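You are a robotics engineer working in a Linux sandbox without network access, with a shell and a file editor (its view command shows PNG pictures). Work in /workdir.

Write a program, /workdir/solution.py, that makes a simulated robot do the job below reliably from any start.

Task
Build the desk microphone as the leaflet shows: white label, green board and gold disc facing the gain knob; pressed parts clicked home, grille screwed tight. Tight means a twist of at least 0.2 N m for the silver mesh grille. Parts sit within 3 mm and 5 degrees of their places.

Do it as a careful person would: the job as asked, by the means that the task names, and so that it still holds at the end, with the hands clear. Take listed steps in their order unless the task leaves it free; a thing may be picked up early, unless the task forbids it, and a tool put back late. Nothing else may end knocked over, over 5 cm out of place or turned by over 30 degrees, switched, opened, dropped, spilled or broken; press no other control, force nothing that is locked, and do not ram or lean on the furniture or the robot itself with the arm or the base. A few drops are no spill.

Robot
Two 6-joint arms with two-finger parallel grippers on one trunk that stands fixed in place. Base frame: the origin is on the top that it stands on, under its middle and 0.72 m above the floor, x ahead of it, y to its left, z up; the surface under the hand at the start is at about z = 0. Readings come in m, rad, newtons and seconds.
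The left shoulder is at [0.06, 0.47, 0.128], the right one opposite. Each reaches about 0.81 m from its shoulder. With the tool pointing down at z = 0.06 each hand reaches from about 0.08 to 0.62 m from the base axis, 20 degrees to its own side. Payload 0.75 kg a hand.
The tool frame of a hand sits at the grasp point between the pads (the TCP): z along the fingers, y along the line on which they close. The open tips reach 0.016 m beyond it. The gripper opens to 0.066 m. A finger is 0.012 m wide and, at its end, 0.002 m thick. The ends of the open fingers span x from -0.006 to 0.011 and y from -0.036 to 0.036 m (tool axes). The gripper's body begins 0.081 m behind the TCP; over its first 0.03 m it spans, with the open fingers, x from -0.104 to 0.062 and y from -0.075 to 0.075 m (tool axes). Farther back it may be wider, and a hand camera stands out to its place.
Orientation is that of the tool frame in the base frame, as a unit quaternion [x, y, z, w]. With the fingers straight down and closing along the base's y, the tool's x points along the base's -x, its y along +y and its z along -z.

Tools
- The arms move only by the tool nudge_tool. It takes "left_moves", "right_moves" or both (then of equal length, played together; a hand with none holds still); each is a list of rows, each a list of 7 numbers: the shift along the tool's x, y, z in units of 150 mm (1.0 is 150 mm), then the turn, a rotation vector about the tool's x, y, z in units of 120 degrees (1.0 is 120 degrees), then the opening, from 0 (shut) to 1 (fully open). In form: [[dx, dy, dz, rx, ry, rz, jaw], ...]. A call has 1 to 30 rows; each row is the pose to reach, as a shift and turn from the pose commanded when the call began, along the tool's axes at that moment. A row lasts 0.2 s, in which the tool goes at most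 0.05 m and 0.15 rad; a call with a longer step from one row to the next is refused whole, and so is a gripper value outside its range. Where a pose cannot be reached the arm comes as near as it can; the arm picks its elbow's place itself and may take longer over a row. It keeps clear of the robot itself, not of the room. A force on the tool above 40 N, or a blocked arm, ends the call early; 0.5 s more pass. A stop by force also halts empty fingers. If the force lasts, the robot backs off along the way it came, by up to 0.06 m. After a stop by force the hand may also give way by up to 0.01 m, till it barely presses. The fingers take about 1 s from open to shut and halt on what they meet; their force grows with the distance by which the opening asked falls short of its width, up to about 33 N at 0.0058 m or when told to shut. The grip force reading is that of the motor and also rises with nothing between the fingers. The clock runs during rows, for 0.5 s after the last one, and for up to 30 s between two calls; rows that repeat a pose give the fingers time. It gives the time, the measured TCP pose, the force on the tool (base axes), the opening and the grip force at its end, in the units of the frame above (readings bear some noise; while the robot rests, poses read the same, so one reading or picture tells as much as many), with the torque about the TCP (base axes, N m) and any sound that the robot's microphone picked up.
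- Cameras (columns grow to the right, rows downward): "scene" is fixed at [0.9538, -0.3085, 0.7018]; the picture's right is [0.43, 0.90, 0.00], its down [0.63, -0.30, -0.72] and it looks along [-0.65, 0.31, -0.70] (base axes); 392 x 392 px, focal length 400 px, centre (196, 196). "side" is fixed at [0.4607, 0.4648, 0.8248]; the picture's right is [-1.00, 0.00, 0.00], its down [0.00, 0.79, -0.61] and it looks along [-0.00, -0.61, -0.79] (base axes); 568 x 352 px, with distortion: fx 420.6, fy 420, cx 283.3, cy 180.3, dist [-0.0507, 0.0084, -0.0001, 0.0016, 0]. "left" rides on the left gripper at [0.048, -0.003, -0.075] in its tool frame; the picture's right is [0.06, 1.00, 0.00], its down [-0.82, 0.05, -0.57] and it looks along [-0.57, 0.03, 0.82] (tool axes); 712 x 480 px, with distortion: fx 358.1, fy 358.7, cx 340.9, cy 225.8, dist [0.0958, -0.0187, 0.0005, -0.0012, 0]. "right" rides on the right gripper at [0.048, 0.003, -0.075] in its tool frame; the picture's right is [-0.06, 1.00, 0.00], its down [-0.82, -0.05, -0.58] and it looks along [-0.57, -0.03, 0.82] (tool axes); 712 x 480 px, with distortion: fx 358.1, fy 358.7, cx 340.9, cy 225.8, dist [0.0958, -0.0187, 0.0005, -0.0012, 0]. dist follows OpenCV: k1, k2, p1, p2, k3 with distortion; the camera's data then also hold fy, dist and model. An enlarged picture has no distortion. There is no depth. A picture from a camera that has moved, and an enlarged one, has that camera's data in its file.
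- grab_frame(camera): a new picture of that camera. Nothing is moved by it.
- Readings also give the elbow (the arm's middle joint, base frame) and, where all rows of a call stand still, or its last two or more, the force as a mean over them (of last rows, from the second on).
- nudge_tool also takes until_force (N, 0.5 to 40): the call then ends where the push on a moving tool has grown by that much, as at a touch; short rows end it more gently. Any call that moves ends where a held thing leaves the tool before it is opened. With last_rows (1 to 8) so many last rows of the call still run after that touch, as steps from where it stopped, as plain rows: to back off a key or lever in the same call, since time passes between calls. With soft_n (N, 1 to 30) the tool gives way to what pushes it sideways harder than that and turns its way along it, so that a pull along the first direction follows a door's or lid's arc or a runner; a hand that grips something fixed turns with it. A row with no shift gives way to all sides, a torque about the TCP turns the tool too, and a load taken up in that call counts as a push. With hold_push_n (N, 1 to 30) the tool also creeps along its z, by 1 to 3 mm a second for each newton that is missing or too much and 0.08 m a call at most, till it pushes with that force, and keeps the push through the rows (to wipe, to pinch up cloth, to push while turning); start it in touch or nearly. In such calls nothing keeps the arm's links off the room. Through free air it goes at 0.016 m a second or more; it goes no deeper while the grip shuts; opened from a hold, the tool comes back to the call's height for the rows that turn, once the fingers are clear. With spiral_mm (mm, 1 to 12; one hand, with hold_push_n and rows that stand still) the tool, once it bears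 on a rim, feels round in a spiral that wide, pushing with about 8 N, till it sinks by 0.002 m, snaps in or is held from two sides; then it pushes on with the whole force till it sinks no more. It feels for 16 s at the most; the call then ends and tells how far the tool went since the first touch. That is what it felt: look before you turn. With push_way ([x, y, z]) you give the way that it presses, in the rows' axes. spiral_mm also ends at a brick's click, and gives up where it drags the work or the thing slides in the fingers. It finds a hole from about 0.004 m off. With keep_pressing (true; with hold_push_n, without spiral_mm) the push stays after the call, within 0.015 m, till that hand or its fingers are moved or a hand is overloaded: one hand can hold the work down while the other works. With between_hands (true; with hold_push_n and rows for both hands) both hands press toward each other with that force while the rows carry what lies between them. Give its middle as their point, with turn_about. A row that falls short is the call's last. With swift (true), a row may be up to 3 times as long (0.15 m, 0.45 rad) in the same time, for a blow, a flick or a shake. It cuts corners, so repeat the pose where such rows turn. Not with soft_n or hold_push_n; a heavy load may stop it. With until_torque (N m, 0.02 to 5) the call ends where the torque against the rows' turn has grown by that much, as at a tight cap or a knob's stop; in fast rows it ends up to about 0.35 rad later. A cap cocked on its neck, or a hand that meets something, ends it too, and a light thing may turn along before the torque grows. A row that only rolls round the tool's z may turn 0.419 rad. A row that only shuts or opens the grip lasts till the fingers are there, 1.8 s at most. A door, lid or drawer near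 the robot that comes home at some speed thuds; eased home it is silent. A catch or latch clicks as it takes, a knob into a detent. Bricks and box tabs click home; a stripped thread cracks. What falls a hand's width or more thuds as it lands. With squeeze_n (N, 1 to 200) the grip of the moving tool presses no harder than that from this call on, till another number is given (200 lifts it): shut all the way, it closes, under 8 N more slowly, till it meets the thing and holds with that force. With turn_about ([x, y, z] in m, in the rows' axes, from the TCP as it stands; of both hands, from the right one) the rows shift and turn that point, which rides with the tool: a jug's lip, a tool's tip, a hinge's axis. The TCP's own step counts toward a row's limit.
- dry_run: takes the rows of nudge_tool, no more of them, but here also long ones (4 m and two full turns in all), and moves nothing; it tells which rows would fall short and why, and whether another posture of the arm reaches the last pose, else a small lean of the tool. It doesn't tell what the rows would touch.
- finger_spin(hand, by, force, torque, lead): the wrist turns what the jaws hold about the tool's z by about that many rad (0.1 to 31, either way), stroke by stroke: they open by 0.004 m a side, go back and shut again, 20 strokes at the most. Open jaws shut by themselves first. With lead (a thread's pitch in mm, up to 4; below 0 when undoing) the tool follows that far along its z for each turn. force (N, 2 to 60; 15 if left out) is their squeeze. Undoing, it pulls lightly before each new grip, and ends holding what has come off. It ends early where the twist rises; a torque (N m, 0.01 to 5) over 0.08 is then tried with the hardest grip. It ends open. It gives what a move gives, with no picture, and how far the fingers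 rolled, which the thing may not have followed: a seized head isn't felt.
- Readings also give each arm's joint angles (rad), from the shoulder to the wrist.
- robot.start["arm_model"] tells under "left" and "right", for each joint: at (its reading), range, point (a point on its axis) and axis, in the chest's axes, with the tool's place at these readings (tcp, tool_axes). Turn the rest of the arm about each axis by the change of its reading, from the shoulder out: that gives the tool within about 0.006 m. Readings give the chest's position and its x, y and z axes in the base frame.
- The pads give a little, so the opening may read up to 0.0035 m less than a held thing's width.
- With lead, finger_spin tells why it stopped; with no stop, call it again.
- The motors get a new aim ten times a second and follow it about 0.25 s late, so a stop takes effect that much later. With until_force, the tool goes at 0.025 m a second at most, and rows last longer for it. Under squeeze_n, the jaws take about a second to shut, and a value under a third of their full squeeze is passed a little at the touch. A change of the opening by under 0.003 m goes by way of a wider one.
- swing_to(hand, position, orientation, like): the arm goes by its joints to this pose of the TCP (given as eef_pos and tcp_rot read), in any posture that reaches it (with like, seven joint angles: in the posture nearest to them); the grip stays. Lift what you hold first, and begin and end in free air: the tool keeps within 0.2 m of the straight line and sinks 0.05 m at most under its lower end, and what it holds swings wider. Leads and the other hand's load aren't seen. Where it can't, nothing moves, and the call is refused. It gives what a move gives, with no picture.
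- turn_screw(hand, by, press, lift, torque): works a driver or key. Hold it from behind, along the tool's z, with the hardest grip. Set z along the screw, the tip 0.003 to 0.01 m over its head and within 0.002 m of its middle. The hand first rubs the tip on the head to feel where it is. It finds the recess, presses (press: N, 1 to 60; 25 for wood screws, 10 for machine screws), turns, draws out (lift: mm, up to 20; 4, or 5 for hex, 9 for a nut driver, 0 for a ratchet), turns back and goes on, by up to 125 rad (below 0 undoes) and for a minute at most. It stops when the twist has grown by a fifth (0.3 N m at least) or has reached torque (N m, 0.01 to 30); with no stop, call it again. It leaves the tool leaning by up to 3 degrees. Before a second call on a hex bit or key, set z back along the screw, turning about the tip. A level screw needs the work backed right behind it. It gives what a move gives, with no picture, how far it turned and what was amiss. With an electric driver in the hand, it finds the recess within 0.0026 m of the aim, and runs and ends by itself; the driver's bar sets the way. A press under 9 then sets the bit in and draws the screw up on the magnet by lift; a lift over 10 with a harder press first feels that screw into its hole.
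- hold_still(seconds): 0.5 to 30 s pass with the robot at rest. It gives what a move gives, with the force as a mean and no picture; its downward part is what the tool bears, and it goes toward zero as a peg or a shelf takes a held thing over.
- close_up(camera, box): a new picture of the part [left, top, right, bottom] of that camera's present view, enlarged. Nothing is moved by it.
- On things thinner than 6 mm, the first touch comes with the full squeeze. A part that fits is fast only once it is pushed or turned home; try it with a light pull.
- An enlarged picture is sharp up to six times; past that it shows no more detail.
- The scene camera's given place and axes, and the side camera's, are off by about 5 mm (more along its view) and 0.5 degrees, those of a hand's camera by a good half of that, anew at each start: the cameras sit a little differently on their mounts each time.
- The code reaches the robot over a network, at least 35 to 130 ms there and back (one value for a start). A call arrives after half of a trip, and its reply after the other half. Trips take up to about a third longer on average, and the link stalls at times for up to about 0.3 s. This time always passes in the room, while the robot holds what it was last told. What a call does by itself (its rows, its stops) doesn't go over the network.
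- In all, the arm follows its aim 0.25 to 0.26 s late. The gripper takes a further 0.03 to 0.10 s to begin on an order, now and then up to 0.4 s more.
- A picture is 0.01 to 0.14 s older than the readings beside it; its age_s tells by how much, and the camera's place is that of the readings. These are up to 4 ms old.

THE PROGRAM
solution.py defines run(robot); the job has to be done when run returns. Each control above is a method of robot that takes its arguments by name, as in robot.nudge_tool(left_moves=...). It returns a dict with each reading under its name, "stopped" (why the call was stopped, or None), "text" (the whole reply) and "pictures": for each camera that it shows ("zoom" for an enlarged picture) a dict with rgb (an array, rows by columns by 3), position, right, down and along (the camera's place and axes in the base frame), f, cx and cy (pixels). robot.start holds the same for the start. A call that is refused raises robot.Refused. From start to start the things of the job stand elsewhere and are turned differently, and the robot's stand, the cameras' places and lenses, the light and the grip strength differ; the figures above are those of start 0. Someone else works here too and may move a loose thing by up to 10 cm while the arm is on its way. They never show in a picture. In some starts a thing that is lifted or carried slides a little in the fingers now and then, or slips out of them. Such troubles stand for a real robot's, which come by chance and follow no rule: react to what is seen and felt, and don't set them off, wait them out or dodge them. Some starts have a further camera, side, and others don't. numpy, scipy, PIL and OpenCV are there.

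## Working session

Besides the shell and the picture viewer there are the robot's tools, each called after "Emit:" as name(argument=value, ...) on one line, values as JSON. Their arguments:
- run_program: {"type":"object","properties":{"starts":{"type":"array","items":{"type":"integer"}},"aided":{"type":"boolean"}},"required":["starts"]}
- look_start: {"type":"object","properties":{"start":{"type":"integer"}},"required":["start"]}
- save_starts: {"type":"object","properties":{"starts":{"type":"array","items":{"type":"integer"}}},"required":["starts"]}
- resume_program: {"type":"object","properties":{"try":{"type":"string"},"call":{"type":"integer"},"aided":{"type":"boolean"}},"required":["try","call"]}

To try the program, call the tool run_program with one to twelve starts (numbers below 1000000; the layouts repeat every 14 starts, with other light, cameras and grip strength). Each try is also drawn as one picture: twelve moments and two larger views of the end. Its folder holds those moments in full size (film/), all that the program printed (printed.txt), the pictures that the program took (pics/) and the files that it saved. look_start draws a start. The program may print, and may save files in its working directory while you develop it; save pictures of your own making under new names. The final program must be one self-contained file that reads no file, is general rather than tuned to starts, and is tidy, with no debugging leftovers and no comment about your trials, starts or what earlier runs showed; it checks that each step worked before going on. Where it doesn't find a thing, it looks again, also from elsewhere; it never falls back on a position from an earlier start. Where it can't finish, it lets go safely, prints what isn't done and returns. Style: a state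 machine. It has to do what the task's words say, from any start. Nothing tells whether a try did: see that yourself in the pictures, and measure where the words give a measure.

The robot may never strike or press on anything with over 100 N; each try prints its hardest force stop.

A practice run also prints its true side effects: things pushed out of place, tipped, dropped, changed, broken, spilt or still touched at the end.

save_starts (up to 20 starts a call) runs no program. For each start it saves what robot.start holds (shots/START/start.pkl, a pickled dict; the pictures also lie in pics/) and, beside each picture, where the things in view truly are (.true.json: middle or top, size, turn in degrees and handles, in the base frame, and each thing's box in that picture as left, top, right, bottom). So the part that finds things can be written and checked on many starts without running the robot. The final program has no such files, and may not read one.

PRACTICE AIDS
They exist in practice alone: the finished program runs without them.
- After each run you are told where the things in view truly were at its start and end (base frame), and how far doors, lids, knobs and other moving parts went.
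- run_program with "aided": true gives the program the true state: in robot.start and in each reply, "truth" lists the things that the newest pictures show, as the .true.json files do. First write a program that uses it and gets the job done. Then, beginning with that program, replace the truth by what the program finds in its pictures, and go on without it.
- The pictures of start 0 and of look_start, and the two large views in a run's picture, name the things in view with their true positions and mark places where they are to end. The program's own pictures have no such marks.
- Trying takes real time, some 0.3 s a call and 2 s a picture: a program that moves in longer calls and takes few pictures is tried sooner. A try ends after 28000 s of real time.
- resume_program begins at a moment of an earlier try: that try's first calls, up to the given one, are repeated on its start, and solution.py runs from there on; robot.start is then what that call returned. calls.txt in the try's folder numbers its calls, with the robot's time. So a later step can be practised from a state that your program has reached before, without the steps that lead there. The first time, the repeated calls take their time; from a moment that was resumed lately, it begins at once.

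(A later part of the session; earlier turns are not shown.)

```bash
cd /workdir && cat bench.py
```

```text
from arm import *


# ---------------------------------------------------------------- the bench

class Handling(NamedTuple):
    """How a part is held and put in, in mm and degrees."""
    height: float  # of the pads above its foot
    tilts: tuple  # of the hand, so that its camera sees the part's foot
    gates: tuple  # heights above its seat at which its foot has to pass a rim
    asides: tuple  # how far beside the assembly it may be held so as not to hide it, the best first
    clicks: bool = False
    thread: float = 0  # height above its seat at which it begins to be screwed
    spacing: float = 10  # between the headings from which it can be gripped
    headroom: float = 22  # above the first rim, while it is brought over its seat

    @property
    def way_in(self):
        return (self.gates[0] + self.headroom) * MM


class Plan(NamedTuple):
    """How to pick a part: the arm, the tool's pose in the part's frame, and where to set it down if it isn't to be put in yet."""
    strain: float = np.inf
    arm: Arm = None
    grip: np.ndarray = None
    spot: np.ndarray = None


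STEPS = {
    "knob": Handling(8.5, (20, 28), (6.7,), (40, 0), clicks=True, headroom=47),
    "mount": Handling(21, (20, 30), (10,), (60,), clicks=True),
    "chassis": Handling(83, (12, 18), (11.8,), (70,), clicks=True),
    "tube": Handling(15, (32, 40), (68, 5), (65,)),
    "ring": Handling(7.5, (22, 26, 30), (18,), (0,)),
    "capsule": Handling(23, (15, 25, 35), (8,), (0,), clicks=True, spacing=90),
    "grille": Handling(15, (32, 40), (48, 7.7), (65,), thread=3.3),
    "foam": Handling(15, (32, 40), (46.5,), (70,)),
}
TOPPLES = {  # the leans, and turns about its own axis, at which a fallen part comes to rest
    "knob": [(90, 0), (180, 0)], "mount": [(42, 0), (90, 0), (180, 0)], "chassis": [(92, roll) for roll in range(0, 360, 45)],
    "tube": [(90, 0)], "ring": [], "capsule": [(98, 0), (77, 90), (98, 180), (77, 270)], "grille": [(90, 0), (180, 0)], "foam": [(90, 0)]}
MARGINS = [(0.03, 0.03), (0.16, 0.1)]  # how far beyond the board things are sought, at first and then
FULL_REACH = 0.597
VIEW_BACK = 0.09
LEEWAY = 0.022
AWKWARD = 14  # the strain from which on a part may be worth moving first


def easiest(plans):
    return min(plans, key=lambda plan: plan.strain, default=Plan())


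def toppled(T):
    return lean_of(T) > 14 * DEG


def middle_of(name, T):
    return carry(T, UP * KIT[name].height / 2)


def resting(name, R):
    """The pose in which a part, so turned, rests with its middle over the origin."""
    points = corners(KIT[name].body) @ R.T
    return pose(-np.r_[(points.min(0) + points.max(0))[:2] / 2, points[:, 2].min()], R)


def all_rests(name):
    angles = [(heading, *tip) for tip in [(0, 0), *TOPPLES[name]] for heading in range(0, 360, 30 if KIT[name].keyed or tip[0] % 180 else 360)]
    return [resting(name, R) for R in Rotation.from_euler("ZXZ", angles, degrees=True).as_matrix()]


def grip_pose(height, tilt, heading=0.0):
    """The tool's pose, in a part's frame, with the pads on its axis at that height."""
    R = hand_frame(heading, tilt)
    return pose(UP * height - R @ PAD, R)


def grips_around(step, tilt):
    return [grip_pose(step.height * MM, tilt * DEG, heading * DEG) for heading in np.arange(0, 360, step.spacing)]


def span(name, grip):
    """The part's width between the pads."""
    ways = grip[:3, 1] * np.c_[[-1, 1]]
    return sum(0.1 - min(cast(KIT[name].body, carry(grip, PAD) - 0.1 * way, way[None])[0][0], 0.1) for way in ways)


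def opening(name, grip):
    return min(span(name, grip) + 22 * MM, OPEN_WIDTH)


def viewpoint(T):
    """The pose from which the camera takes in a part gripped at T, and what is under it."""
    return T @ pose((0.035, 0, -VIEW_BACK))


def overlooks(goal, step):
    """Where a part can wait, above and short of its goal, while the camera takes in the assembly."""
    ahead = level(heading_of(-goal[:3, 0]))
    offset = UP * step.way_in - 0.04 * ahead
    return [pose(goal[:3, 3] + offset + aside * MM * np.cross(UP, ahead), goal[:3, :3]) for aside in np.outer(step.asides, (-1, 1)).ravel()]


class Room:
    """The free room. The leaflet counts as a wedge beside the board, and things as upright cylinders, save `without` and those around `axis`."""

    def __init__(self, bench, axis=None, without=None):
        self.board = bench.board
        posts = [(0, 0, 0.06, 9), (0, 0, 9, 0.29 if bench.board is None else BOARD_TOP)]
        for name, T in bench.places.items():
            for piece in shifted(bench.body(name), T) if name != without else ():
                points = corners([piece])
                middle = (points.min(0) + points.max(0))[:2] / 2
                posts.append((*middle, np.linalg.norm(points[:, :2] - middle, axis=1).max(), points[:, 2].max()))
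        self.posts = np.array([post for post in posts if axis is None or np.hypot(*(axis[:2] - post[:2])) > post[2]])

    def clearance(self, points):
        beside = np.hypot(points[:, :1] - self.posts[:, 0], points[:, 1:2] - self.posts[:, 1]) - self.posts[:, 2]
        return np.maximum(beside, points[:, 2:] - self.posts[:, 3]).min()

    def leaflet_clearance(self, points):
        if self.board is None:
            return np.inf
        x, y, z = abs(carry(inverse(self.board), points)).T
        return np.max([x - 0.34, y - 0.39, z - 0.26, 0.88 * (0.16 - y) + 0.47 * z], axis=0).min()

    def link_clearance(self, arm, q):
        shoulder, elbow, wrist, _ = arm.skeleton(q)
        return self.leaflet_clearance(np.r_[np.linspace(shoulder, elbow, 24), np.linspace(elbow, wrist, 12) - UP * 0.04])

    def strain(self, arm, poses, points):
        """How awkward the worst of these poses is for the arm; infinite if it can't take one."""
        worst = 0.0
        for T in poses:
            q, reach = arm.posture(T)
            if reach > FULL_REACH or q[BEND] < 15 * DEG or abs(q[TWIST]) > 125 * DEG or (abs(q - arm.limits.mean(1)) > np.ptp(arm.limits, axis=1) / 2 - 0.1).any():
                return np.inf
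            hand = carry(T, points)
            room = self.clearance(hand)
            if room < 2 * MM:
                return np.inf
            excess = np.array([(0.27 - reach) / 0.03, (reach - 0.53) / 0.03, (reach - 0.575) / 0.008, abs(q[TWIST]) / (70 * DEG), (40 * DEG - q[BEND]) / (10 * DEG),
                               (0.022 - room) / 0.007, (0.018 - min(self.leaflet_clearance(hand), self.link_clearance(arm, q))) / 0.007])
            worst = max(worst, (np.maximum(excess, 0) ** 2).sum())
        return worst


class Bench:
    """What is known of the things on the table, how to find them, and how the arms get about among them."""

    def __init__(self, rig):
        self.rig, self.board, self.woods = rig, None, {}
        self.places, self.seats, self.front = {}, {"stand": np.eye(4)}, None
        self.upset, self.barren = None, []  # the part that may have toppled or turned, and places where it proved not to be
        self.tried = []  # the poses of picks that haven't worked

    def body(self, name, without=None):
        """A thing's solids. The stand counts with all that is built on it, the knob last to mark its front."""
        if name != "stand":
            return KIT[name].body
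        built = [each for each in self.seats if each != without]
        return [piece for each in built[2:] + built[:2] for piece in shifted(KIT[each].body, self.seats[each])]

    def floor(self, points):
        """The height of the board or the table under each point."""
        return np.where((abs(carry(inverse(self.board), points))[..., :2] < BOARD_HALF).all(-1), BOARD_TOP, 0)

    def settle(self, name, T):
        """Notes that a thing is at T."""
        self.places[name] = T if toppled(T) else upright([*T[:2, 3], self.floor(T[:3, 3])], yaw_of(T))
        if name == "stand":
            self.front = yaw_of(T)

    def travel(self, arm, T, load=()):
        """Swings the arm to the pose, lifted by its shoulder as far as the things on the table need."""
        room, points = Room(self), np.array([*hand_points(max(arm.width, arm.jaw * OPEN_WIDTH)), *load])
        start, end = arm.q, arm.posture(T)[0]

        def merit(lift):
            path = np.linspace(arm.lifted(start, lift), arm.lifted(end, lift), 30)
            hand = np.concatenate([carry(arm.tool_at(q), points) for q in path])
            links = min(room.link_clearance(arm, q) for q in path[2:-2:3])
            return min(room.clearance(hand), room.leaflet_clearance(hand) + 0.02, links + 0.055, 0.05) - 0.005 * lift

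        lift = max(np.arange(0, 41, 4) * DEG, key=merit)
        stations = [start, arm.lifted(start, lift), arm.lifted(end, lift), end] if lift else [start, end]
        arm.track([q for a, b in zip(stations, stations[1:]) for q in arm.swing(a, b)])

    def park(self, arm, load=(), heading=0.0, tilt=25 * DEG):
        T = pose(arm.shoulder * (1, 1, 0) + 0.3 * level(heading) + 0.36 * UP, hand_frame(heading, tilt))
        if np.linalg.norm(arm.tool[:3, 3] - T[:3, 3]) > 0.05:
            self.travel(arm, T, load)

    def pick_strain(self, room, arm, name, T, grip):
        """The strain of picking a part that lies at T. A pick like one that has failed counts as harder."""
        poses = [backed(T @ grip, back) for back in (0, VIEW_BACK / 2, VIEW_BACK)]
        failures = sum(np.linalg.norm(step_between(poses[0], other) * (10, 10, 10, 1, 1, 1)) < 0.25 for other in self.tried)
        return room.strain(arm, poses + [raised(poses[0], 0.04)], hand_points(opening(name, grip))) + 8 * failures

    def put_strain(self, room, arm, name, grip):
        """The strain of putting the part in, and the pose from which to sight the assembly before that."""
        goal, step = self.places["stand"] @ KIT[name].seat @ grip, STEPS[name]
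        strain = room.strain(arm, [goal], hand_points(span(name, grip), opening(name, grip), sight=()))
        if np.isinf(strain):
            return strain, None
        hand = hand_points(opening(name, grip))
        strain = max(strain, room.strain(arm, [raised(goal, step.way_in), viewpoint(goal)], hand))
        laden = np.r_[hand, carry(inverse(grip), corners(KIT[name].body))]
        options = [(max(strain, room.strain(arm, [T], laden)) + 3 * (i // 2), T) for i, T in enumerate(overlooks(goal, step))]
        return min(options, key=lambda option: option[0])

    def ways_in(self, name):
        """The arms and grips that can put a part in, with the strain beyond that of the best. A round part can be turned on the way."""
        room, plans = Room(self, (self.places["stand"] @ KIT[name].seat)[:3, 3]), []
        for arm, tilt in product(self.rig.arms.values(), STEPS[name].tilts):
            grips = grips_around(STEPS[name], tilt)
            strains = [self.put_strain(room, arm, name, grip)[0] for grip in grips]
            plans += [Plan(strain if KIT[name].keyed else min(strains), arm, grip) for strain, grip in zip(strains, grips)]
        least = easiest(plans).strain
        return [plan._replace(strain=plan.strain - least) for plan in plans if np.isfinite(plan.strain)]

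    def plan_grip(self, name, T, ways_in, busy=None):
        """Of the ways in, the one that serves best for a part that stands at T."""
        room = Room(self, T[:3, 3], name)
        return easiest(Plan(strain + self.pick_strain(room, arm, name, T, grip) + 0.5 * (arm is not busy), arm, grip) for strain, arm, grip, _ in ways_in)

    def plan_pick(self, name, busy):
        """A part goes straight to its seat, unless it has toppled or can be picked with far less strain in another way."""
        ways_in, T = self.ways_in(name), self.places[name]
        plan = Plan() if toppled(T) else self.plan_grip(name, T, ways_in, busy)
        other = self.plan_righting(name, ways_in) if plan.strain > AWKWARD else Plan()
        return other if other.strain + 5 < plan.strain else plan

    def plan_regrip(self, arm, name):
        """The grip that serves best for a part that is on the stand already."""
        room = Room(self, (self.places["stand"] @ KIT[name].seat)[:3, 3])
        grips = [grip for tilt in STEPS[name].tilts for grip in grips_around(STEPS[name], tilt)]
        return min(grips, key=lambda grip: self.put_strain(room, arm, name, grip)[0])

    def plan_views(self, name):
        """Arms, and poses from which their cameras take in a part from different sides."""
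        middle, room, views = middle_of(name, self.places[name]), Room(self), []
        for arm in sorted(self.rig.arms.values(), key=lambda arm: np.linalg.norm(middle - arm.shoulder)):
            for heading in heading_of(middle - arm.shoulder) + np.array([0, -55, 55]) * DEG:
                poses = [viewpoint(pose(middle) @ grip_pose(0.02, tilt * DEG, heading)) for tilt in (20, 35, 5)]
                views += [(arm, T) for T in poses if room.strain(arm, [T], hand_points(OPEN_WIDTH)) < 20][:1]
        return views

    def grazes(self, T):
        points = carry(T, HAND_BODY)
        return (points[:, 2] - self.floor(points)).min() < 7 * MM

    def crosswise_grips(self, name):
        """Grips on a part, however it lies, that close along a level line across its axis."""
        T, at = self.places[name], UP * STEPS[name].height * MM
        lying = abs(T[2, 2]) < 0.9
        spacing = 180 if lying else 90 if toppled(T) else STEPS[name].spacing
        headings = heading_of(T[:3, 2 if lying else 0]) + np.arange(0, 360, spacing) * DEG
        frames = [hand_frame(heading, tilt * DEG) for heading in headings for tilt in range(-42, 61, 6)]
        picks = [pose(carry(T, at) - R @ PAD, R) for R in frames]
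        return [inverse(T) @ pick for pick in picks if not self.grazes(pick)]

    def better_rests(self, name, grip):
        """Ways to set a gripped part down, each with its drawback. At best it is tipped upright and faces the front."""
        T, lean = self.places[name], lean_of(self.places[name])
        hinge = max((way * (T @ grip)[:3, 1] for way in (-1, 1)), key=lambda axis: (turn(axis * np.pi / 2) @ T[:3, 2])[2])
        tip = lean if lean < 120 * DEG else 90 * DEG
        for share, drawback in ((1, 0), (0.87, 6), (0, 50)) if toppled(T) else ((0, 0),):
            for yaw in range(0, 360, 30):
                rest = resting(name, turn(UP * yaw * DEG) @ turn(hinge * tip * share) @ T[:3, :3])
                yield rest, drawback + (KIT[name].keyed and not toppled(rest)) * wrap(yaw_of(rest) - self.front) ** 2

    def tipping_strain(self, room, name, T):
        """The strain of gripping a part that lies at T so that it can be tipped upright."""
        pick = pose(carry(T, UP * STEPS[name].height * MM)) @ grip_pose(0, 42 * DEG, heading_of(-T[:3, 2]))
        return min(room.strain(arm, [pick, backed(pick, VIEW_BACK)], hand_points(OPEN_WIDTH)) for arm in self.rig.arms.values())

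    def plan_righting(self, name, ways_in):
        """The pick, and the pose on a free spot, that leave a toppled or awkward part easier to take."""
        place = self.places[name]
        room, least, plan = Room(self, place[:3, 3], name), np.inf, Plan()
        spots = sorted(on_board(self.board, -0.05, 0.05), key=lambda spot: -room.clearance(spot[None]))[:20]
        onward = [min(self.plan_grip(name, upright(spot, self.front), ways_in).strain, 60) for spot in spots]
        picks = [Plan(self.pick_strain(room, arm, name, place, grip), arm, grip) for grip in self.crosswise_grips(name) for arm in self.rig.arms.values()]
        for pick, arm, grip, _ in sorted(picks, key=lambda option: option.strain)[:80]:
            hand = hand_points(opening(name, grip))
            for (rest, drawback), (spot, later) in product(self.better_rests(name, grip), zip(spots, onward)):
                T = pose(spot) @ rest
                strain = pick + drawback + (min(onward) if toppled(T) else later)
                if strain < least and not self.grazes(T @ grip):
                    strain += room.strain(arm, [T @ grip, raised(T @ grip, 0.04), backed(T @ grip, 0.035)], hand)
                    strain += self.tipping_strain(room, name, T) if toppled(T) and strain < least else 0
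                    if strain < least:
                        least, plan = strain, Plan(pick, arm, grip, T)
        return plan

    def plan_overlook(self, arm, name, held):
        """The best pose from which to bring the held part to its seat, or None."""
        seat = self.places["stand"] @ KIT[name].seat
        grips = [spun(np.eye(4), angle * DEG) @ inverse(held) for angle in range(0, 360, 360 if KIT[name].keyed else 5)]
        room = Room(self, seat[:3, 3])
        strain, T = min((self.put_strain(room, arm, name, grip) for grip in grips), key=lambda option: option[0])
        return T if np.isfinite(strain) else None

    def plan_strokes(self, axis):
        """The arm, the grip on an upright axis and half the stroke for screwing. The hand leans only if it can't reach otherwise."""
        room, options = Room(self, axis[:3, 3]), []
        for arm in self.rig.arms.values():
            for tilt in range(0, 31, 5):
                grip = pose(UP * 0.032, hand_frame(heading_of(axis[:3, 3] - arm.shoulder) - yaw_of(axis), tilt * DEG))
                half = (50 if tilt else 120) * DEG
                poses = [spun(axis, angle) @ grip for angle in (-half - 15 * DEG, 0, half)]
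                options.append((room.strain(arm, poses, hand_points(OPEN_WIDTH)) + (8 + tilt / 5 if tilt else 0), arm, grip, half))
        strain, *plan = min(options, key=lambda option: option[0])
        if np.isinf(strain):
            raise Setback("no arm reaches the top of the microphone")
        return plan

    def view(self, camera, points=None, margin=0.01):
        picture = self.rig.look(camera, points, margin)
        return picture, hue_maps(picture, self.woods[camera])

    def take_stock(self, camera):
        """Finds the board if it isn't known yet, and its colour in this camera. Gives a wide picture, or None if that fails."""
        picture = self.rig.look(camera)
        if self.board is None:
            self.board = find_board(picture)
        wood = None if self.board is None else wood_colour(picture, self.board)
        if wood is not None:
            self.woods[camera] = wood
        return picture if camera in self.woods else None

    def scan(self, camera, wide, margin):
        """Enlarged pictures of the board and a margin around it, with the arms and the other things wiped from their colour maps."""
        middles = grid(*(np.linspace(0.085 - half, half - 0.085, int(half / 0.09) + 1) for half in BOARD_HALF + margin))
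        middles = carry(self.board, np.c_[middles, np.zeros(len(middles))])
        tile = np.array([(x, y, z) for x in (-0.085, 0.085) for y in (-0.085, 0.085) for z in (0, 0.08)]) @ self.board[:3, :3].T
        views = [self.view(camera, middle + tile, 0.02) for middle in middles[wide.holds(wide.project(middles), -30)]]
        known = [piece for name, T in self.places.items() for piece in shifted(self.body(name), T)]
        for picture, maps in views:
            blank(picture, maps, known + picture.screen)
        return views

    def fit_fallen(self, view, name, near):
        """The merit and the pose of the likeliest way in which a fallen part lies near that point."""
        body, places, options = KIT[name].body, grid(*[np.linspace(-0.021, 0.021, 15)] * 2) + near[:2], [(0, None)]
        places = np.c_[places, np.zeros(len(places))]
        places[:, 2] = self.floor(places)
        for _, T in sorted(likely_places(*view, body, all_rests(name), places, 1), key=lambda guess: -guess[0])[:10]:
            roll = np.r_[0, 0, 0, T[:3, 2]] * 12 * DEG
            fit = locate(view[0], body, T, doubt(2.5 * MM, [5 * DEG, 5 * DEG, 12 * DEG], T[:3, 3] - middle_of(name, T)) + np.outer(roll, roll))
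            options.append((fit.support * colour_match(*view, body, fit.T) * (0.9 if toppled(fit.T) else 1), fit.T))
        return max(options, key=lambda option: option[0])

    def fit_standing(self, view, name, T):
        fit = locate(view[0], self.body(name), T, doubt([4 * MM, 4 * MM, 0.2 * MM], [0.1 * DEG, 0.1 * DEG, 2 * DEG]))
        return fit.support * colour_match(*view, self.body(name), fit.T), fit.T

    def identify(self, name, camera, views, margin):
        """Looks closely at the likeliest places of a thing, and notes the one that bears it out."""
        part, body, upset = KIT[name], self.body(name), name == self.upset
        places = on_board(self.board, margin, np.clip(min(part.radius, part.height) / 5, 2 * MM, 5 * MM) * (1.5 if upset else 1))
        places[:, 2] = self.floor(places)
        rests = all_rests(name)[::2] if upset else [upright((0, 0, 0), yaw_of(self.board) if self.front is None else self.front)]
        guesses = sorted((guess for view in views for guess in likely_places(*view, body, rests, places)), key=lambda guess: -guess[0])
        best, tried, reach = (0.13 if upset else 0.19, None, None), [], 0.03 if upset else 0.015
        for match, T in guesses:
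            if len(tried) == 6 or (best[1] is not None and match < (0.5 if upset else 0.7) * guesses[0][0]):
                break
            if all(np.linalg.norm(middle_of(name, T) - other) > reach for other in tried + self.barren * upset):
                tried.append(middle_of(name, T))
                view = self.view(camera, corners(shifted(body, T)), reach)
                fitted = self.fit_fallen(view, name, tried[-1]) if upset else self.fit_standing(view, name, T)
                best = max(best, (*fitted, view), key=lambda option: option[0])
        _, T, view = best
        if T is not None:
            if part.keyed and not upset:
                poses, scores = facings(*view, body, T)
                scores[::6] += 0.2
                scores[0] += 0.3 * (self.front is not None)
                T = poses[scores.argmax()]
            self.settle(name, T)
            for view in views:
                blank(*view, shifted(body, T))

    def outlooks(self, free_arms=()):
        """The cameras to search with: the fixed ones, then those of the free hands from above the table."""
        yield from (camera for camera in ("scene", "side") if camera in self.rig.lenses)
        for arm in free_arms:
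            for heading in (25, 60):
                self.park(arm, heading=-np.sign(arm.shoulder[1]) * heading * DEG, tilt=10 * DEG)
                yield arm.side
            self.park(arm)

    def find(self, names, free_arms):
        """Searches for those things, the bulkiest first, on the board and around it."""
        names = sorted(names, key=lambda name: -KIT[name].radius ** 2 * KIT[name].height)
        for camera in self.outlooks(free_arms):
            wide = self.take_stock(camera)
            for margin in MARGINS if wide else ():
                views = self.scan(camera, wide, margin)
                for name in names:
                    if name not in self.places:
                        self.identify(name, camera, views, margin)
                if all(name in self.places for name in names):
                    return
```

```bash
cd /workdir && cat arm.py
```

```text
from search import *


# ---------------------------------------------------------------- the arms

OPEN_WIDTH = 0.066
ROW_SHIFT, ROW_TURN = 0.15, 120 * DEG
JOINT_STIFFNESS = np.array([80, 280, 260, 60, 115, 25])
FRICTION_READING = np.array([1.7, 2.8, 2.4, 0.8, 1.3, 0.35]) / DEG
WAIST, SHOULDER, ELBOW, TWIST, BEND, ROLL = range(6)
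WRIST = np.array([0, 0, -0.2])
PAD = np.array([5.3, 0, 12]) * MM
FIRST_ERROR = np.diag(np.r_[np.array([1, 1, 1, 2.5, 2.5, 2.5]) * DEG, np.array([7, 7, 1]) * MM] ** 2)


class Setback(Exception):
    """A step has not worked. It may name the state that makes up for it."""

    def __init__(self, trouble, remedy=None):
        super().__init__(trouble)
        self.remedy = remedy


def finger(side, grow):
    tip = [(x, y, 16 + grow) for x in (0.3 - grow, 10.3 + grow) for y in (-0.2 - grow, 1.5 + grow)]
    root = [(-26.5 - grow, 7.3 - grow, -58), (-26.5, 20, -58), (24.7 + grow, 7.3 - grow, -58), (24.7 + grow, 35 + 4 * grow, -58)]
    return Block("black", [(x, side * y, z) for x, y, z in tip + root])


FINGERS = {grow: [finger(side, grow) for side in (-1, 1)] for grow in (0, 0.6)}
HAND_BODY = MM * np.array([
    *((x, y, z) for x in np.linspace(-104, 62, 7) for y in np.linspace(-75, 75, 6) for z in (-81, -111)),  # the gripper
    *((66, y, -62) for y in (-22, 0, 22)), (39, 0, -57),  # the camera
    *((x, y, z) for x in (-40, 40) for y in (-40, 40) for z in (-155, -200))])  # the wrist
LINE_OF_SIGHT = MM * np.array([(31, 0, -40), (22, 0, -23)])


def fingers(width, grow=0.6):
    """The two fingers in the tool's frame, a little enlarged unless told otherwise."""
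    return [(solid, pose((0, side * width / 2, 0))) for side, solid in zip((-1, 1), FINGERS[grow])]


def hand_points(*widths, sight=LINE_OF_SIGHT):
    """Points on the outside of the hand, in the tool's frame, with the fingers at each of the openings."""
    ends = [corners([piece]) for width in widths for piece in fingers(width, 0)]
    return np.concatenate([*(np.linspace(end[:4], end[4:], 13).reshape(-1, 3) for end in ends), HAND_BODY, np.reshape(sight, (-1, 3))])


def hand_frame(heading, tilt):
    """Fingers that lean from straight down by `tilt` toward `heading`, with the camera on the low side."""
    ahead = np.array([np.cos(heading), np.sin(heading), 0])
    z, x = ahead * np.sin(tilt) - UP * np.cos(tilt), -ahead * np.cos(tilt) - UP * np.sin(tilt)
    return np.c_[x, np.cross(z, x), z]


def camera_pose(data):
    u, _, v = np.linalg.svd(np.c_[data["right"], data["down"], data["along"]])
    return pose(data["position"], u @ v)


def spun(T, angle):
    return T @ upright((0, 0, 0), angle)


def backed(T, distance):
    return T @ pose((0, 0, -distance))


def raised(T, height):
    return pose(T[:3, 3] + UP * height, T[:3, :3])


def line(A, B, shift, angle):
    """Evenly spaced poses from A (left out) to B."""
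    step = step_between(A, B)
    count = int(max(np.linalg.norm(step[:3]) / shift, np.linalg.norm(step[3:]) / angle)) + 1
    return [nudged(A, step * (i + 1) / count) for i in range(count)]


class Arm:
    """One arm. Its poses are true ones: the readings, corrected by the joint offsets that its camera reveals."""

    def __init__(self, rig, side):
        self.rig, self.side = rig, side
        start = rig.robot.start
        model, chest = start["arm_model"][side], np.array(start["chest position"])
        self.used = [i for i, (low, high) in enumerate(model["range"]) if high > low]
        self.home, self.limits, axes, points = (np.array(model[key])[self.used] for key in ("at", "range", "axis", "point"))
        self.axes, self.points = unit(axes), points + chest
        self.crosses = np.array([np.cross(np.eye(3), axis) for axis in self.axes])
        u, _, v = np.linalg.svd(np.array(model["tool_axes"]).T)
        self.home_tool = pose(model["tcp"] + chest, u @ v)
        self.shoulder = self.points[SHOULDER]
        self.links = np.linalg.norm(np.diff([self.shoulder, self.points[ELBOW], carry(self.home_tool, WRIST)], axis=0), axis=1)
        self.error, self.error_cov, self.oriented = np.zeros(9), FIRST_ERROR, False
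        self.slack, self.jaw = np.zeros(6), 1.0
        self.q = self.joints_of(start)
        self.read(start)
        self.read_mount = inverse(self.forward(self.q)[0]) @ camera_pose(start["pictures"][side])
        self.mount = self.read_mount

    def forward(self, q):
        """The tool's pose, its rates of change with the joints, and the joints' places."""
        R, p, axes, points = np.eye(3), np.zeros(3), np.empty((6, 3)), np.empty((6, 3))
        for j, (angle, K) in enumerate(zip(q - self.home, self.crosses)):
            axes[j], points[j] = R @ self.axes[j], R @ self.points[j] + p
            R = R @ (np.eye(3) + np.sin(angle) * K + (1 - np.cos(angle)) * K @ K)
            p = points[j] - R @ self.points[j]
        T = pose(p, R) @ self.home_tool
        return T, np.r_[np.cross(axes, T[:3, 3] - points).T, axes.T], points

    def inverse(self, T, q):
        for _ in range(30):
            now, J, _ = self.forward(q)
            miss = step_between(now, T)
            if abs(miss).max() < 1e-6:
                break
            step = np.linalg.solve(J.T @ J + 1e-6 * np.eye(6), J.T @ miss)
            q = q + step * min(1, 0.4 / abs(step).max())
        return q

    def bearings(self, wrist):
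        """The waist's, shoulder's and elbow's angles that put the wrist there, each from a zero of its own."""
        span, (upper, fore) = wrist - self.shoulder, self.links
        length = np.linalg.norm(span)
        lift, bend = np.arccos(np.clip([(upper ** 2 + length ** 2 - fore ** 2) / (2 * upper * length),
                                        (upper ** 2 + fore ** 2 - length ** 2) / (2 * upper * fore)], -1, 1))
        return np.array([heading_of(span) * self.axes[WAIST, 2], -np.arcsin(span[2] / length) - lift, -bend])

    def posture(self, T):
        """The joints for a pose with the elbow up and the wrist bent down, and the wrist's distance from the shoulder."""
        T, q = pose(-self.error[6:]) @ T, np.zeros(6)
        q[:3] = self.home[:3] + wrap(self.bearings(carry(T, WRIST)) - self.bearings(carry(self.home_tool, WRIST)))
        straight, J, _ = self.forward(q)
        R, axes = straight[:3, :3].T @ T[:3, :3], straight[:3, :3].T @ J[3:, 3:]
        way = np.sign(axes[1, 1])
        q[TWIST] = np.arctan2(way * R[1, 2], way * R[0, 2]) * np.sign(axes[2, 0])
        q[BEND] = np.arccos(np.clip(R[2, 2], -1, 1))
        q[ROLL] = np.arctan2(way * R[2, 1], -way * R[2, 0]) * np.sign(axes[2, 2])
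        return q - self.error[:6], np.linalg.norm(carry(T, WRIST) - self.shoulder)

    def joints_of(self, reply):
        """The joint readings, made finer by the tool's reading."""
        T = pose(reply[self.side + "_eef_pos"], Rotation.from_quat(reply[self.side + "_tcp_rot"]).as_matrix())
        q = np.array(reply[self.side + "_joint angles"])[self.used]
        now, J, _ = self.forward(q)
        weighted = J.T / np.repeat([0.04 * MM, 0.1 * DEG], 3) ** 2
        return q + np.linalg.solve(weighted @ J + np.eye(6) / (0.05 * DEG) ** 2, weighted @ step_between(now, T))

    def read(self, reply):
        self.note_joints(self.joints_of(reply))
        self.width, self.moment = reply[self.side + "_grip_width"], np.array(reply[self.side + "_moment"])
        self.force = np.array(reply.get(self.side + "_mean force", reply[self.side + "_ft_force"]))

    def feel_slack(self):
        """In free air the force reading is the joints' friction, which tells how far each aim leads."""
        T, J, points = self.forward(self.q)
        torques = -np.cross(J[3:].T, carry(T, WRIST) - points) @ self.force - J[3:].T @ self.moment
        self.slack = self.slack + np.array([0.5, 0.7, 0.8, 0.7, 0.9, 0.6]) * (torques / FRICTION_READING - self.slack)

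    def note_joints(self, q):
        self.slack, self.q = self.slack - (q - self.q), q

    @property
    def tool(self):
        return pose(self.error[6:]) @ self.forward(self.q + self.error[:6])[0]

    @property
    def camera(self):
        return self.tool @ self.mount

    def joints_for(self, T, near):
        return self.inverse(pose(-self.error[6:]) @ T, near + self.error[:6]) - self.error[:6]

    def error_rates(self, point):
        """How a thing seen at this point seems to move with the arm's error."""
        T, J, _ = self.forward(self.q + self.error[:6])
        J[:3] += np.cross(J[3:].T, point - T[:3, 3]).T
        return np.c_[J, np.eye(6, 3)]

    def sight_doubt(self, point):
        """How far a thing at this point may seem off in this arm's camera."""
        H = self.error_rates(point)
        return H @ self.error_cov @ H.T + doubt(1.5 * MM, 0.7 * DEG, point - self.tool[:3, 3])

    def learn(self, seen, known, sigmas):
        """Corrects the arm's error from a thing's seen pose and its known one; returns the seen pose, corrected."""
        in_hand = inverse(self.tool) @ seen
        H, miss = self.error_rates(seen[:3, 3]), step_between(seen, known)
        noise = doubt(1.2 * MM, 0.6 * DEG) + np.diag(np.square(sigmas))
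        gain = self.error_cov @ H.T @ np.linalg.inv(H @ self.error_cov @ H.T + noise)
        self.error = self.error + gain @ miss
        self.error_cov = self.error_cov - gain @ H @ self.error_cov + np.diag(np.r_[np.full(6, 0.1 * DEG), np.full(3, 0.2 * MM)] ** 2)
        return self.tool @ in_hand

    def tool_at(self, q):
        return pose(self.error[6:]) @ self.forward(q + self.error[:6])[0]

    def skeleton(self, q):
        """The places of the shoulder, the elbow, the wrist and the TCP."""
        T, _, points = self.forward(q + self.error[:6])
        return np.array([self.shoulder, points[ELBOW], carry(T, WRIST), T[:3, 3]]) + self.error[6:]

    def body(self):
        """Generous solids around the arm and its hand."""
        body, joints = placed([box("black", (-110, 80), (-85, 85), (-200, -50))], self.tool), self.skeleton(self.q)
        for a, b in zip(joints, joints[1:]):
            z = unit(b - a)
            x = unit(np.cross(z, np.eye(3)[abs(z).argmin()]))
            body.append((rod("black", 65, -40, np.linalg.norm(b - a) / MM + 20), pose(a, np.c_[x, np.cross(z, x), z])))
        return body

    def calibrate(self):
        """Finds how the camera sits on the hand, from its view of the empty fingers."""
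        tips = [(x, y, z) for x in (0, 0.01) for y in (-0.045, 0.045) for z in (0.016, -0.01)]
        picture = self.rig.look(self.side, carry(self.tool, tips), 0.005)
        picture.screen = []
        fit = locate(picture, fingers(self.width, 0), self.tool, doubt(3 * MM, 0.3 * DEG, self.tool[:3, 3] - picture.eye))
        if fit.support > 0.35:
            self.mount = inverse(fit.T) @ picture.camera
        return fit.support > 0.35

    def play(self, q, way):
        """By how much each joint's aim must lead before its friction lets it move that way."""
        reach = np.hypot(*(self.forward(q)[0][:2, 3] - self.shoulder[:2]))
        forth = np.array([0.18, 0.9 * reach, 0.42, 0.1, 0.18, 0.14])
        back = np.where(np.arange(6) == SHOULDER, 1.6 * reach, forth)
        return np.where(way > 0, forth, back) * np.sign(way) * DEG

    def send(self, aims, **options):
        """Plays joint aims as rows, which count from the present aim. Tells whether they ran to their end."""
        poses = [self.forward(self.q + self.slack)[0]]
        for q in aims:
            poses += line(poses[-1], self.forward(q)[0], 0.048, 0.145)
        rows_per_call = min(30, int(2.6 / max(np.linalg.norm(step_between(A, B)[3:]) + 1e-3 for A, B in zip(poses, poses[1:]))))
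        for first in range(0, len(poses) - 1, rows_per_call):
            rows = inverse(poses[first]) @ poses[first + 1:first + 1 + rows_per_call]
            rows = [np.r_[T[:3, 3] / ROW_SHIFT, turn_vector(T[:3, :3]) / ROW_TURN, self.jaw].tolist() for T in rows]
            reply = self.rig.call("nudge_tool", **{self.side + "_moves": rows}, **options)
            if reply["stopped"] or "out of reach" in reply["text"]:
                self.slack = np.zeros(6)
                return not reply["stopped"] and np.linalg.norm((self.forward(self.q)[0] - poses[-1])[:3, 3]) < 0.015
        self.slack = aims[-1] - self.q
        return True

    def ramp(self, aim, rows, **options):
        start = self.q + self.slack
        return self.send([start + (aim - start) * (i + 1) / rows for i in range(rows)], **options)

    def leading(self, path):
        """Aims for the joint poses, with each joint's aim leading by its play."""
        rest, way, aims = self.q, np.zeros(6), []
        for q in path:
            due = abs(q - rest) > 0.04 * DEG
            way, rest = np.where(due, q - rest, way), np.where(due, q, rest)
            aims.append(q + self.play(q, way))
        return aims

    def track(self, path):
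        """Moves through the joint poses in free air, and centres the aims at the end."""
        aims = self.leading(path)
        if not self.send(aims + [aims[-1]] * 2 + [path[-1]]):
            raise Setback(f"the {self.side} arm was stopped on its way")
        self.slack = np.clip(self.slack, -0.3 * DEG, 0.3 * DEG)
        self.feel_slack()

    def swing(self, start, end, shift=0.035):
        """Joint poses in even steps from start (left out) to end."""
        samples = [self.forward(start + (end - start) * k / 4)[0] for k in range(5)]
        steps = np.array([step_between(A, B) for A, B in zip(samples, samples[1:])])
        count = int(4 * max(np.linalg.norm(steps[:, :3], axis=1).max() / shift, np.linalg.norm(steps[:, 3:], axis=1).max() / 0.1)) + 1
        return [start + (end - start) * (k + 1) / count for k in range(count)]

    def move(self, *poses, pace=12 * MM):
        """Takes the tool along straight lines through the poses."""
        path = [self.q]
        for A, B in zip([self.tool, *poses], poses):
            for T in line(A, B, pace, 0.1):
                path.append(self.joints_for(T, path[-1]))
        if abs(np.diff(path, axis=0)).max() > 0.5:
            raise Setback(f"the {self.side} arm is at the end of its reach")
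        self.track(path[1:])

    def step(self, change, rows=2):
        """Moves some joints a little, and eases the aims of the others."""
        lead = 0.85 * self.play(self.q, change)
        kept = np.sign(change) * np.clip(self.slack * np.sign(change), abs(lead), 2.5 * abs(lead))
        start = self.q + np.where(change == 0, 0.4 * self.slack, kept)
        self.send([start + change * (i + 1) / rows for i in range(rows)])
        self.feel_slack()

    def lowered(self, q, point, height):
        """The joints with the shoulder alone turned until this point of the tool is at the given height."""
        q = q.copy()
        for _ in range(3):
            at = carry(self.tool_at(q), point)
            q[SHOULDER] += (at[2] - height) / np.hypot(*(at - self.shoulder)[:2])
        return q

    def lifted(self, q, angle):
        """The joints with the shoulder raised by the angle, as far as the wrist stays well ahead of the waist's axis."""
        span = self.skeleton(q)[2] - self.shoulder
        return q - np.eye(6)[SHOULDER] * np.clip(np.arctan2(np.hypot(*span[:2]), span[2]) - 16 * DEG, 0, angle)

    def above(self, goal, point, height):
        """The pose from which the shoulder alone lowers that point of the tool by `height` into the goal."""
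        return self.tool_at(self.lowered(self.joints_for(goal, self.q), point, carry(goal, point)[2] + height))

    def miss_below(self, goal, point):
        """How the tool would miss its goal, at this point of it, if the shoulder alone lowered it there."""
        target = carry(goal, point)
        q = self.lowered(self.q, point, target[2])
        T, J, _ = self.forward(q + self.error[:6])
        J[:3] += np.cross(J[3:].T, T[:3, :3] @ point).T
        return step_between(self.tool_at(q) @ pose(point), goal @ pose(point)), J

    def aimed(self, goal, point, within):
        miss = self.miss_below(goal, point)[0]
        return np.linalg.norm(miss[:2]) < within and np.linalg.norm(miss[3:5]) < 2.2 * DEG and abs(miss[5]) < 1.2 * DEG

    def trim(self, goal, point, within, rounds=4):
        """Brings the tool onto the shoulder's arc through the goal, by the wrist as far as that serves."""
        weights = 1 / np.array([0.1 * MM, 0.1 * MM, 0.1 * MM, 1 * DEG, 1 * DEG, 0.7 * DEG])
        for _ in range(rounds):
            if self.aimed(goal, point, within):
                break
            miss, J = self.miss_below(goal, point)
            free = abs(np.linalg.solve(J, miss)) > np.array([0.25, 0, 0.7, 0, 0, 0.4]) * DEG
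            change = np.zeros(6)
            change[free] = np.linalg.lstsq(J[:, free] * weights[:, None], miss * weights, rcond=None)[0]
            rise = J[2] @ change - J[2, SHOULDER] * change[SHOULDER]
            change[SHOULDER] *= rise < -2 * MM
            self.step(np.where(abs(change) > 0.02 * DEG, change, 0))

    def lower(self, point, height, pace=2 * MM):
        """Lowers that point of the tool to the height by the shoulder alone."""
        change = self.lowered(self.q, point, height) - self.q
        self.step(change, int(np.clip(abs(carry(self.tool, point)[2] - height) / pace + 1, 1, 25)))

    def yielding(self, q, force, point):
        """By how much the aims must lead for this point of the tool to push with that force."""
        T, J, _ = self.forward(q + self.error[:6])
        return J.T @ np.r_[force, np.cross(T[:3, :3] @ point, force)] / JOINT_STIFFNESS

    def push(self, q, force, point, rows=5, **options):
        """Aims for the joint pose, pressing straight down with that point of the tool."""
        return self.ramp(q + self.yielding(q, -UP * force, point), rows, **options)

    def set_jaw(self, width):
        self.jaw = min(width / OPEN_WIDTH, 1.0)
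        self.send([self.q + self.slack] * 3)


class Crank:
    """A hand that swings about an upright axis, `half` either way from the grip, to screw what it holds."""

    def __init__(self, arm, axis, grip, half):
        self.arm, self.axis, self.grip, self.half = arm, axis, grip, half
        self.offset, self.trail = arm.q - arm.posture(axis @ grip)[0], []

    @property
    def angle(self):
        return yaw_of(inverse(self.axis) @ self.arm.tool @ inverse(self.grip))

    @property
    def twist(self):
        return -self.arm.moment @ self.arm.tool[:3, 2]

    def path(self, start, end, step):
        angles = np.linspace(start, end, int(abs(end - start) / step) + 2)[1:]
        return [self.arm.posture(spun(self.axis, angle) @ self.grip)[0] + self.offset for angle in angles]

    def note_drift(self):
        self.trail.append(self.arm.tool[:2, 3] - self.arm.tool_at(self.path(self.angle, self.angle, 1)[0])[:2, 3])

    def turn(self, start, end, step=4.1 * DEG, **options):
        """Swings between the angles while pressing down lightly. Tells whether that ran without a stop."""
        self.note_drift()
        path = self.path(start, end, step)
        moving = np.ptp(self.path(-self.half, self.half, 0.3), axis=0) > 1 * DEG
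        aims = np.where(moving, self.arm.leading(path), path)
        return self.arm.send([aim + self.arm.yielding(aim, -5 * UP, np.zeros(3)) for aim in aims], **options)

    def unwind(self, angle):
        """Opens the fingers and swings them to that angle, about the axis that the last strokes have circled."""
        self.note_drift()
        self.axis, self.trail = pose([*np.mean(self.trail, axis=0), 0]) @ self.axis, []
        self.arm.ramp(self.arm.q, 2)
        self.arm.set_jaw(OPEN_WIDTH)
        self.arm.track(self.path(self.angle, angle, 0.13))


class Rig:
    """The robot: its two arms and its cameras."""

    def __init__(self, robot):
        self.robot = robot
        self.lenses, self.clicked = robot.start["pictures"], False
        self.arms = {side: Arm(self, side) for side in ("left", "right")}

    def call(self, name, **arguments):
        reply = getattr(self.robot, name)(**arguments)
        for noise in re.findall("snap|click|pop", "".join(re.findall("heard:.*", reply["text"]))):
            self.clicked = noise != "pop"
        if "left_eef_pos" in reply:
            for arm in self.arms.values():
                arm.read(reply)
        return reply

    def box_around(self, camera, points, margin):
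        """The part of the camera's view that shows the points, in its own pixels."""
        lens, arm = self.lenses[camera], self.arms.get(camera)
        size = np.array(lens["rgb"].shape[1::-1])
        if points is None:
            return [0, 0, *size.tolist()]
        local = carry(inverse(arm.camera if arm else camera_pose(lens)), points)
        flat = np.clip(local[:, :2] / np.maximum(local[:, 2:], 0.01), -1.2, 1.2)
        k1, k2 = lens.get("dist", (0, 0))[:2]
        r2 = (flat ** 2).sum(1, keepdims=True)
        pixels = flat * (1 + k1 * r2 + k2 * r2 ** 2) * lens["f"] + (lens["cx"], lens["cy"])
        pad = margin * lens["f"] / max(np.median(local[:, 2]), 0.03)
        low, high = np.clip(pixels.min(0) - pad, 0, size), np.clip(pixels.max(0) + pad, 0, size)
        half = np.clip(((high - low) / size).max(), 1 / 6, 1) * size / 2
        middle = np.clip((low + high) / 2, half, size - half)
        return np.r_[middle - half, middle + half].round().astype(int).tolist()

    def look(self, camera, points=None, margin=0.01):
        """A new picture of that camera, enlarged on the points."""
        data = self.call("close_up", camera=camera, box=self.box_around(camera, points, margin))["pictures"]["zoom"]
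        T, arm = camera_pose(data), self.arms.get(camera)
        if arm:
            arm.note_joints(arm.inverse(T @ inverse(arm.read_mount), arm.q))
            T, screen = arm.camera, shifted(fingers(arm.width), arm.tool)
        else:
            screen = [piece for arm in self.arms.values() for piece in arm.body()]
        return Picture(np.ascontiguousarray(data["rgb"]), T, data["f"], (data["cx"] - 0.5, data["cy"] - 0.5), screen)
```

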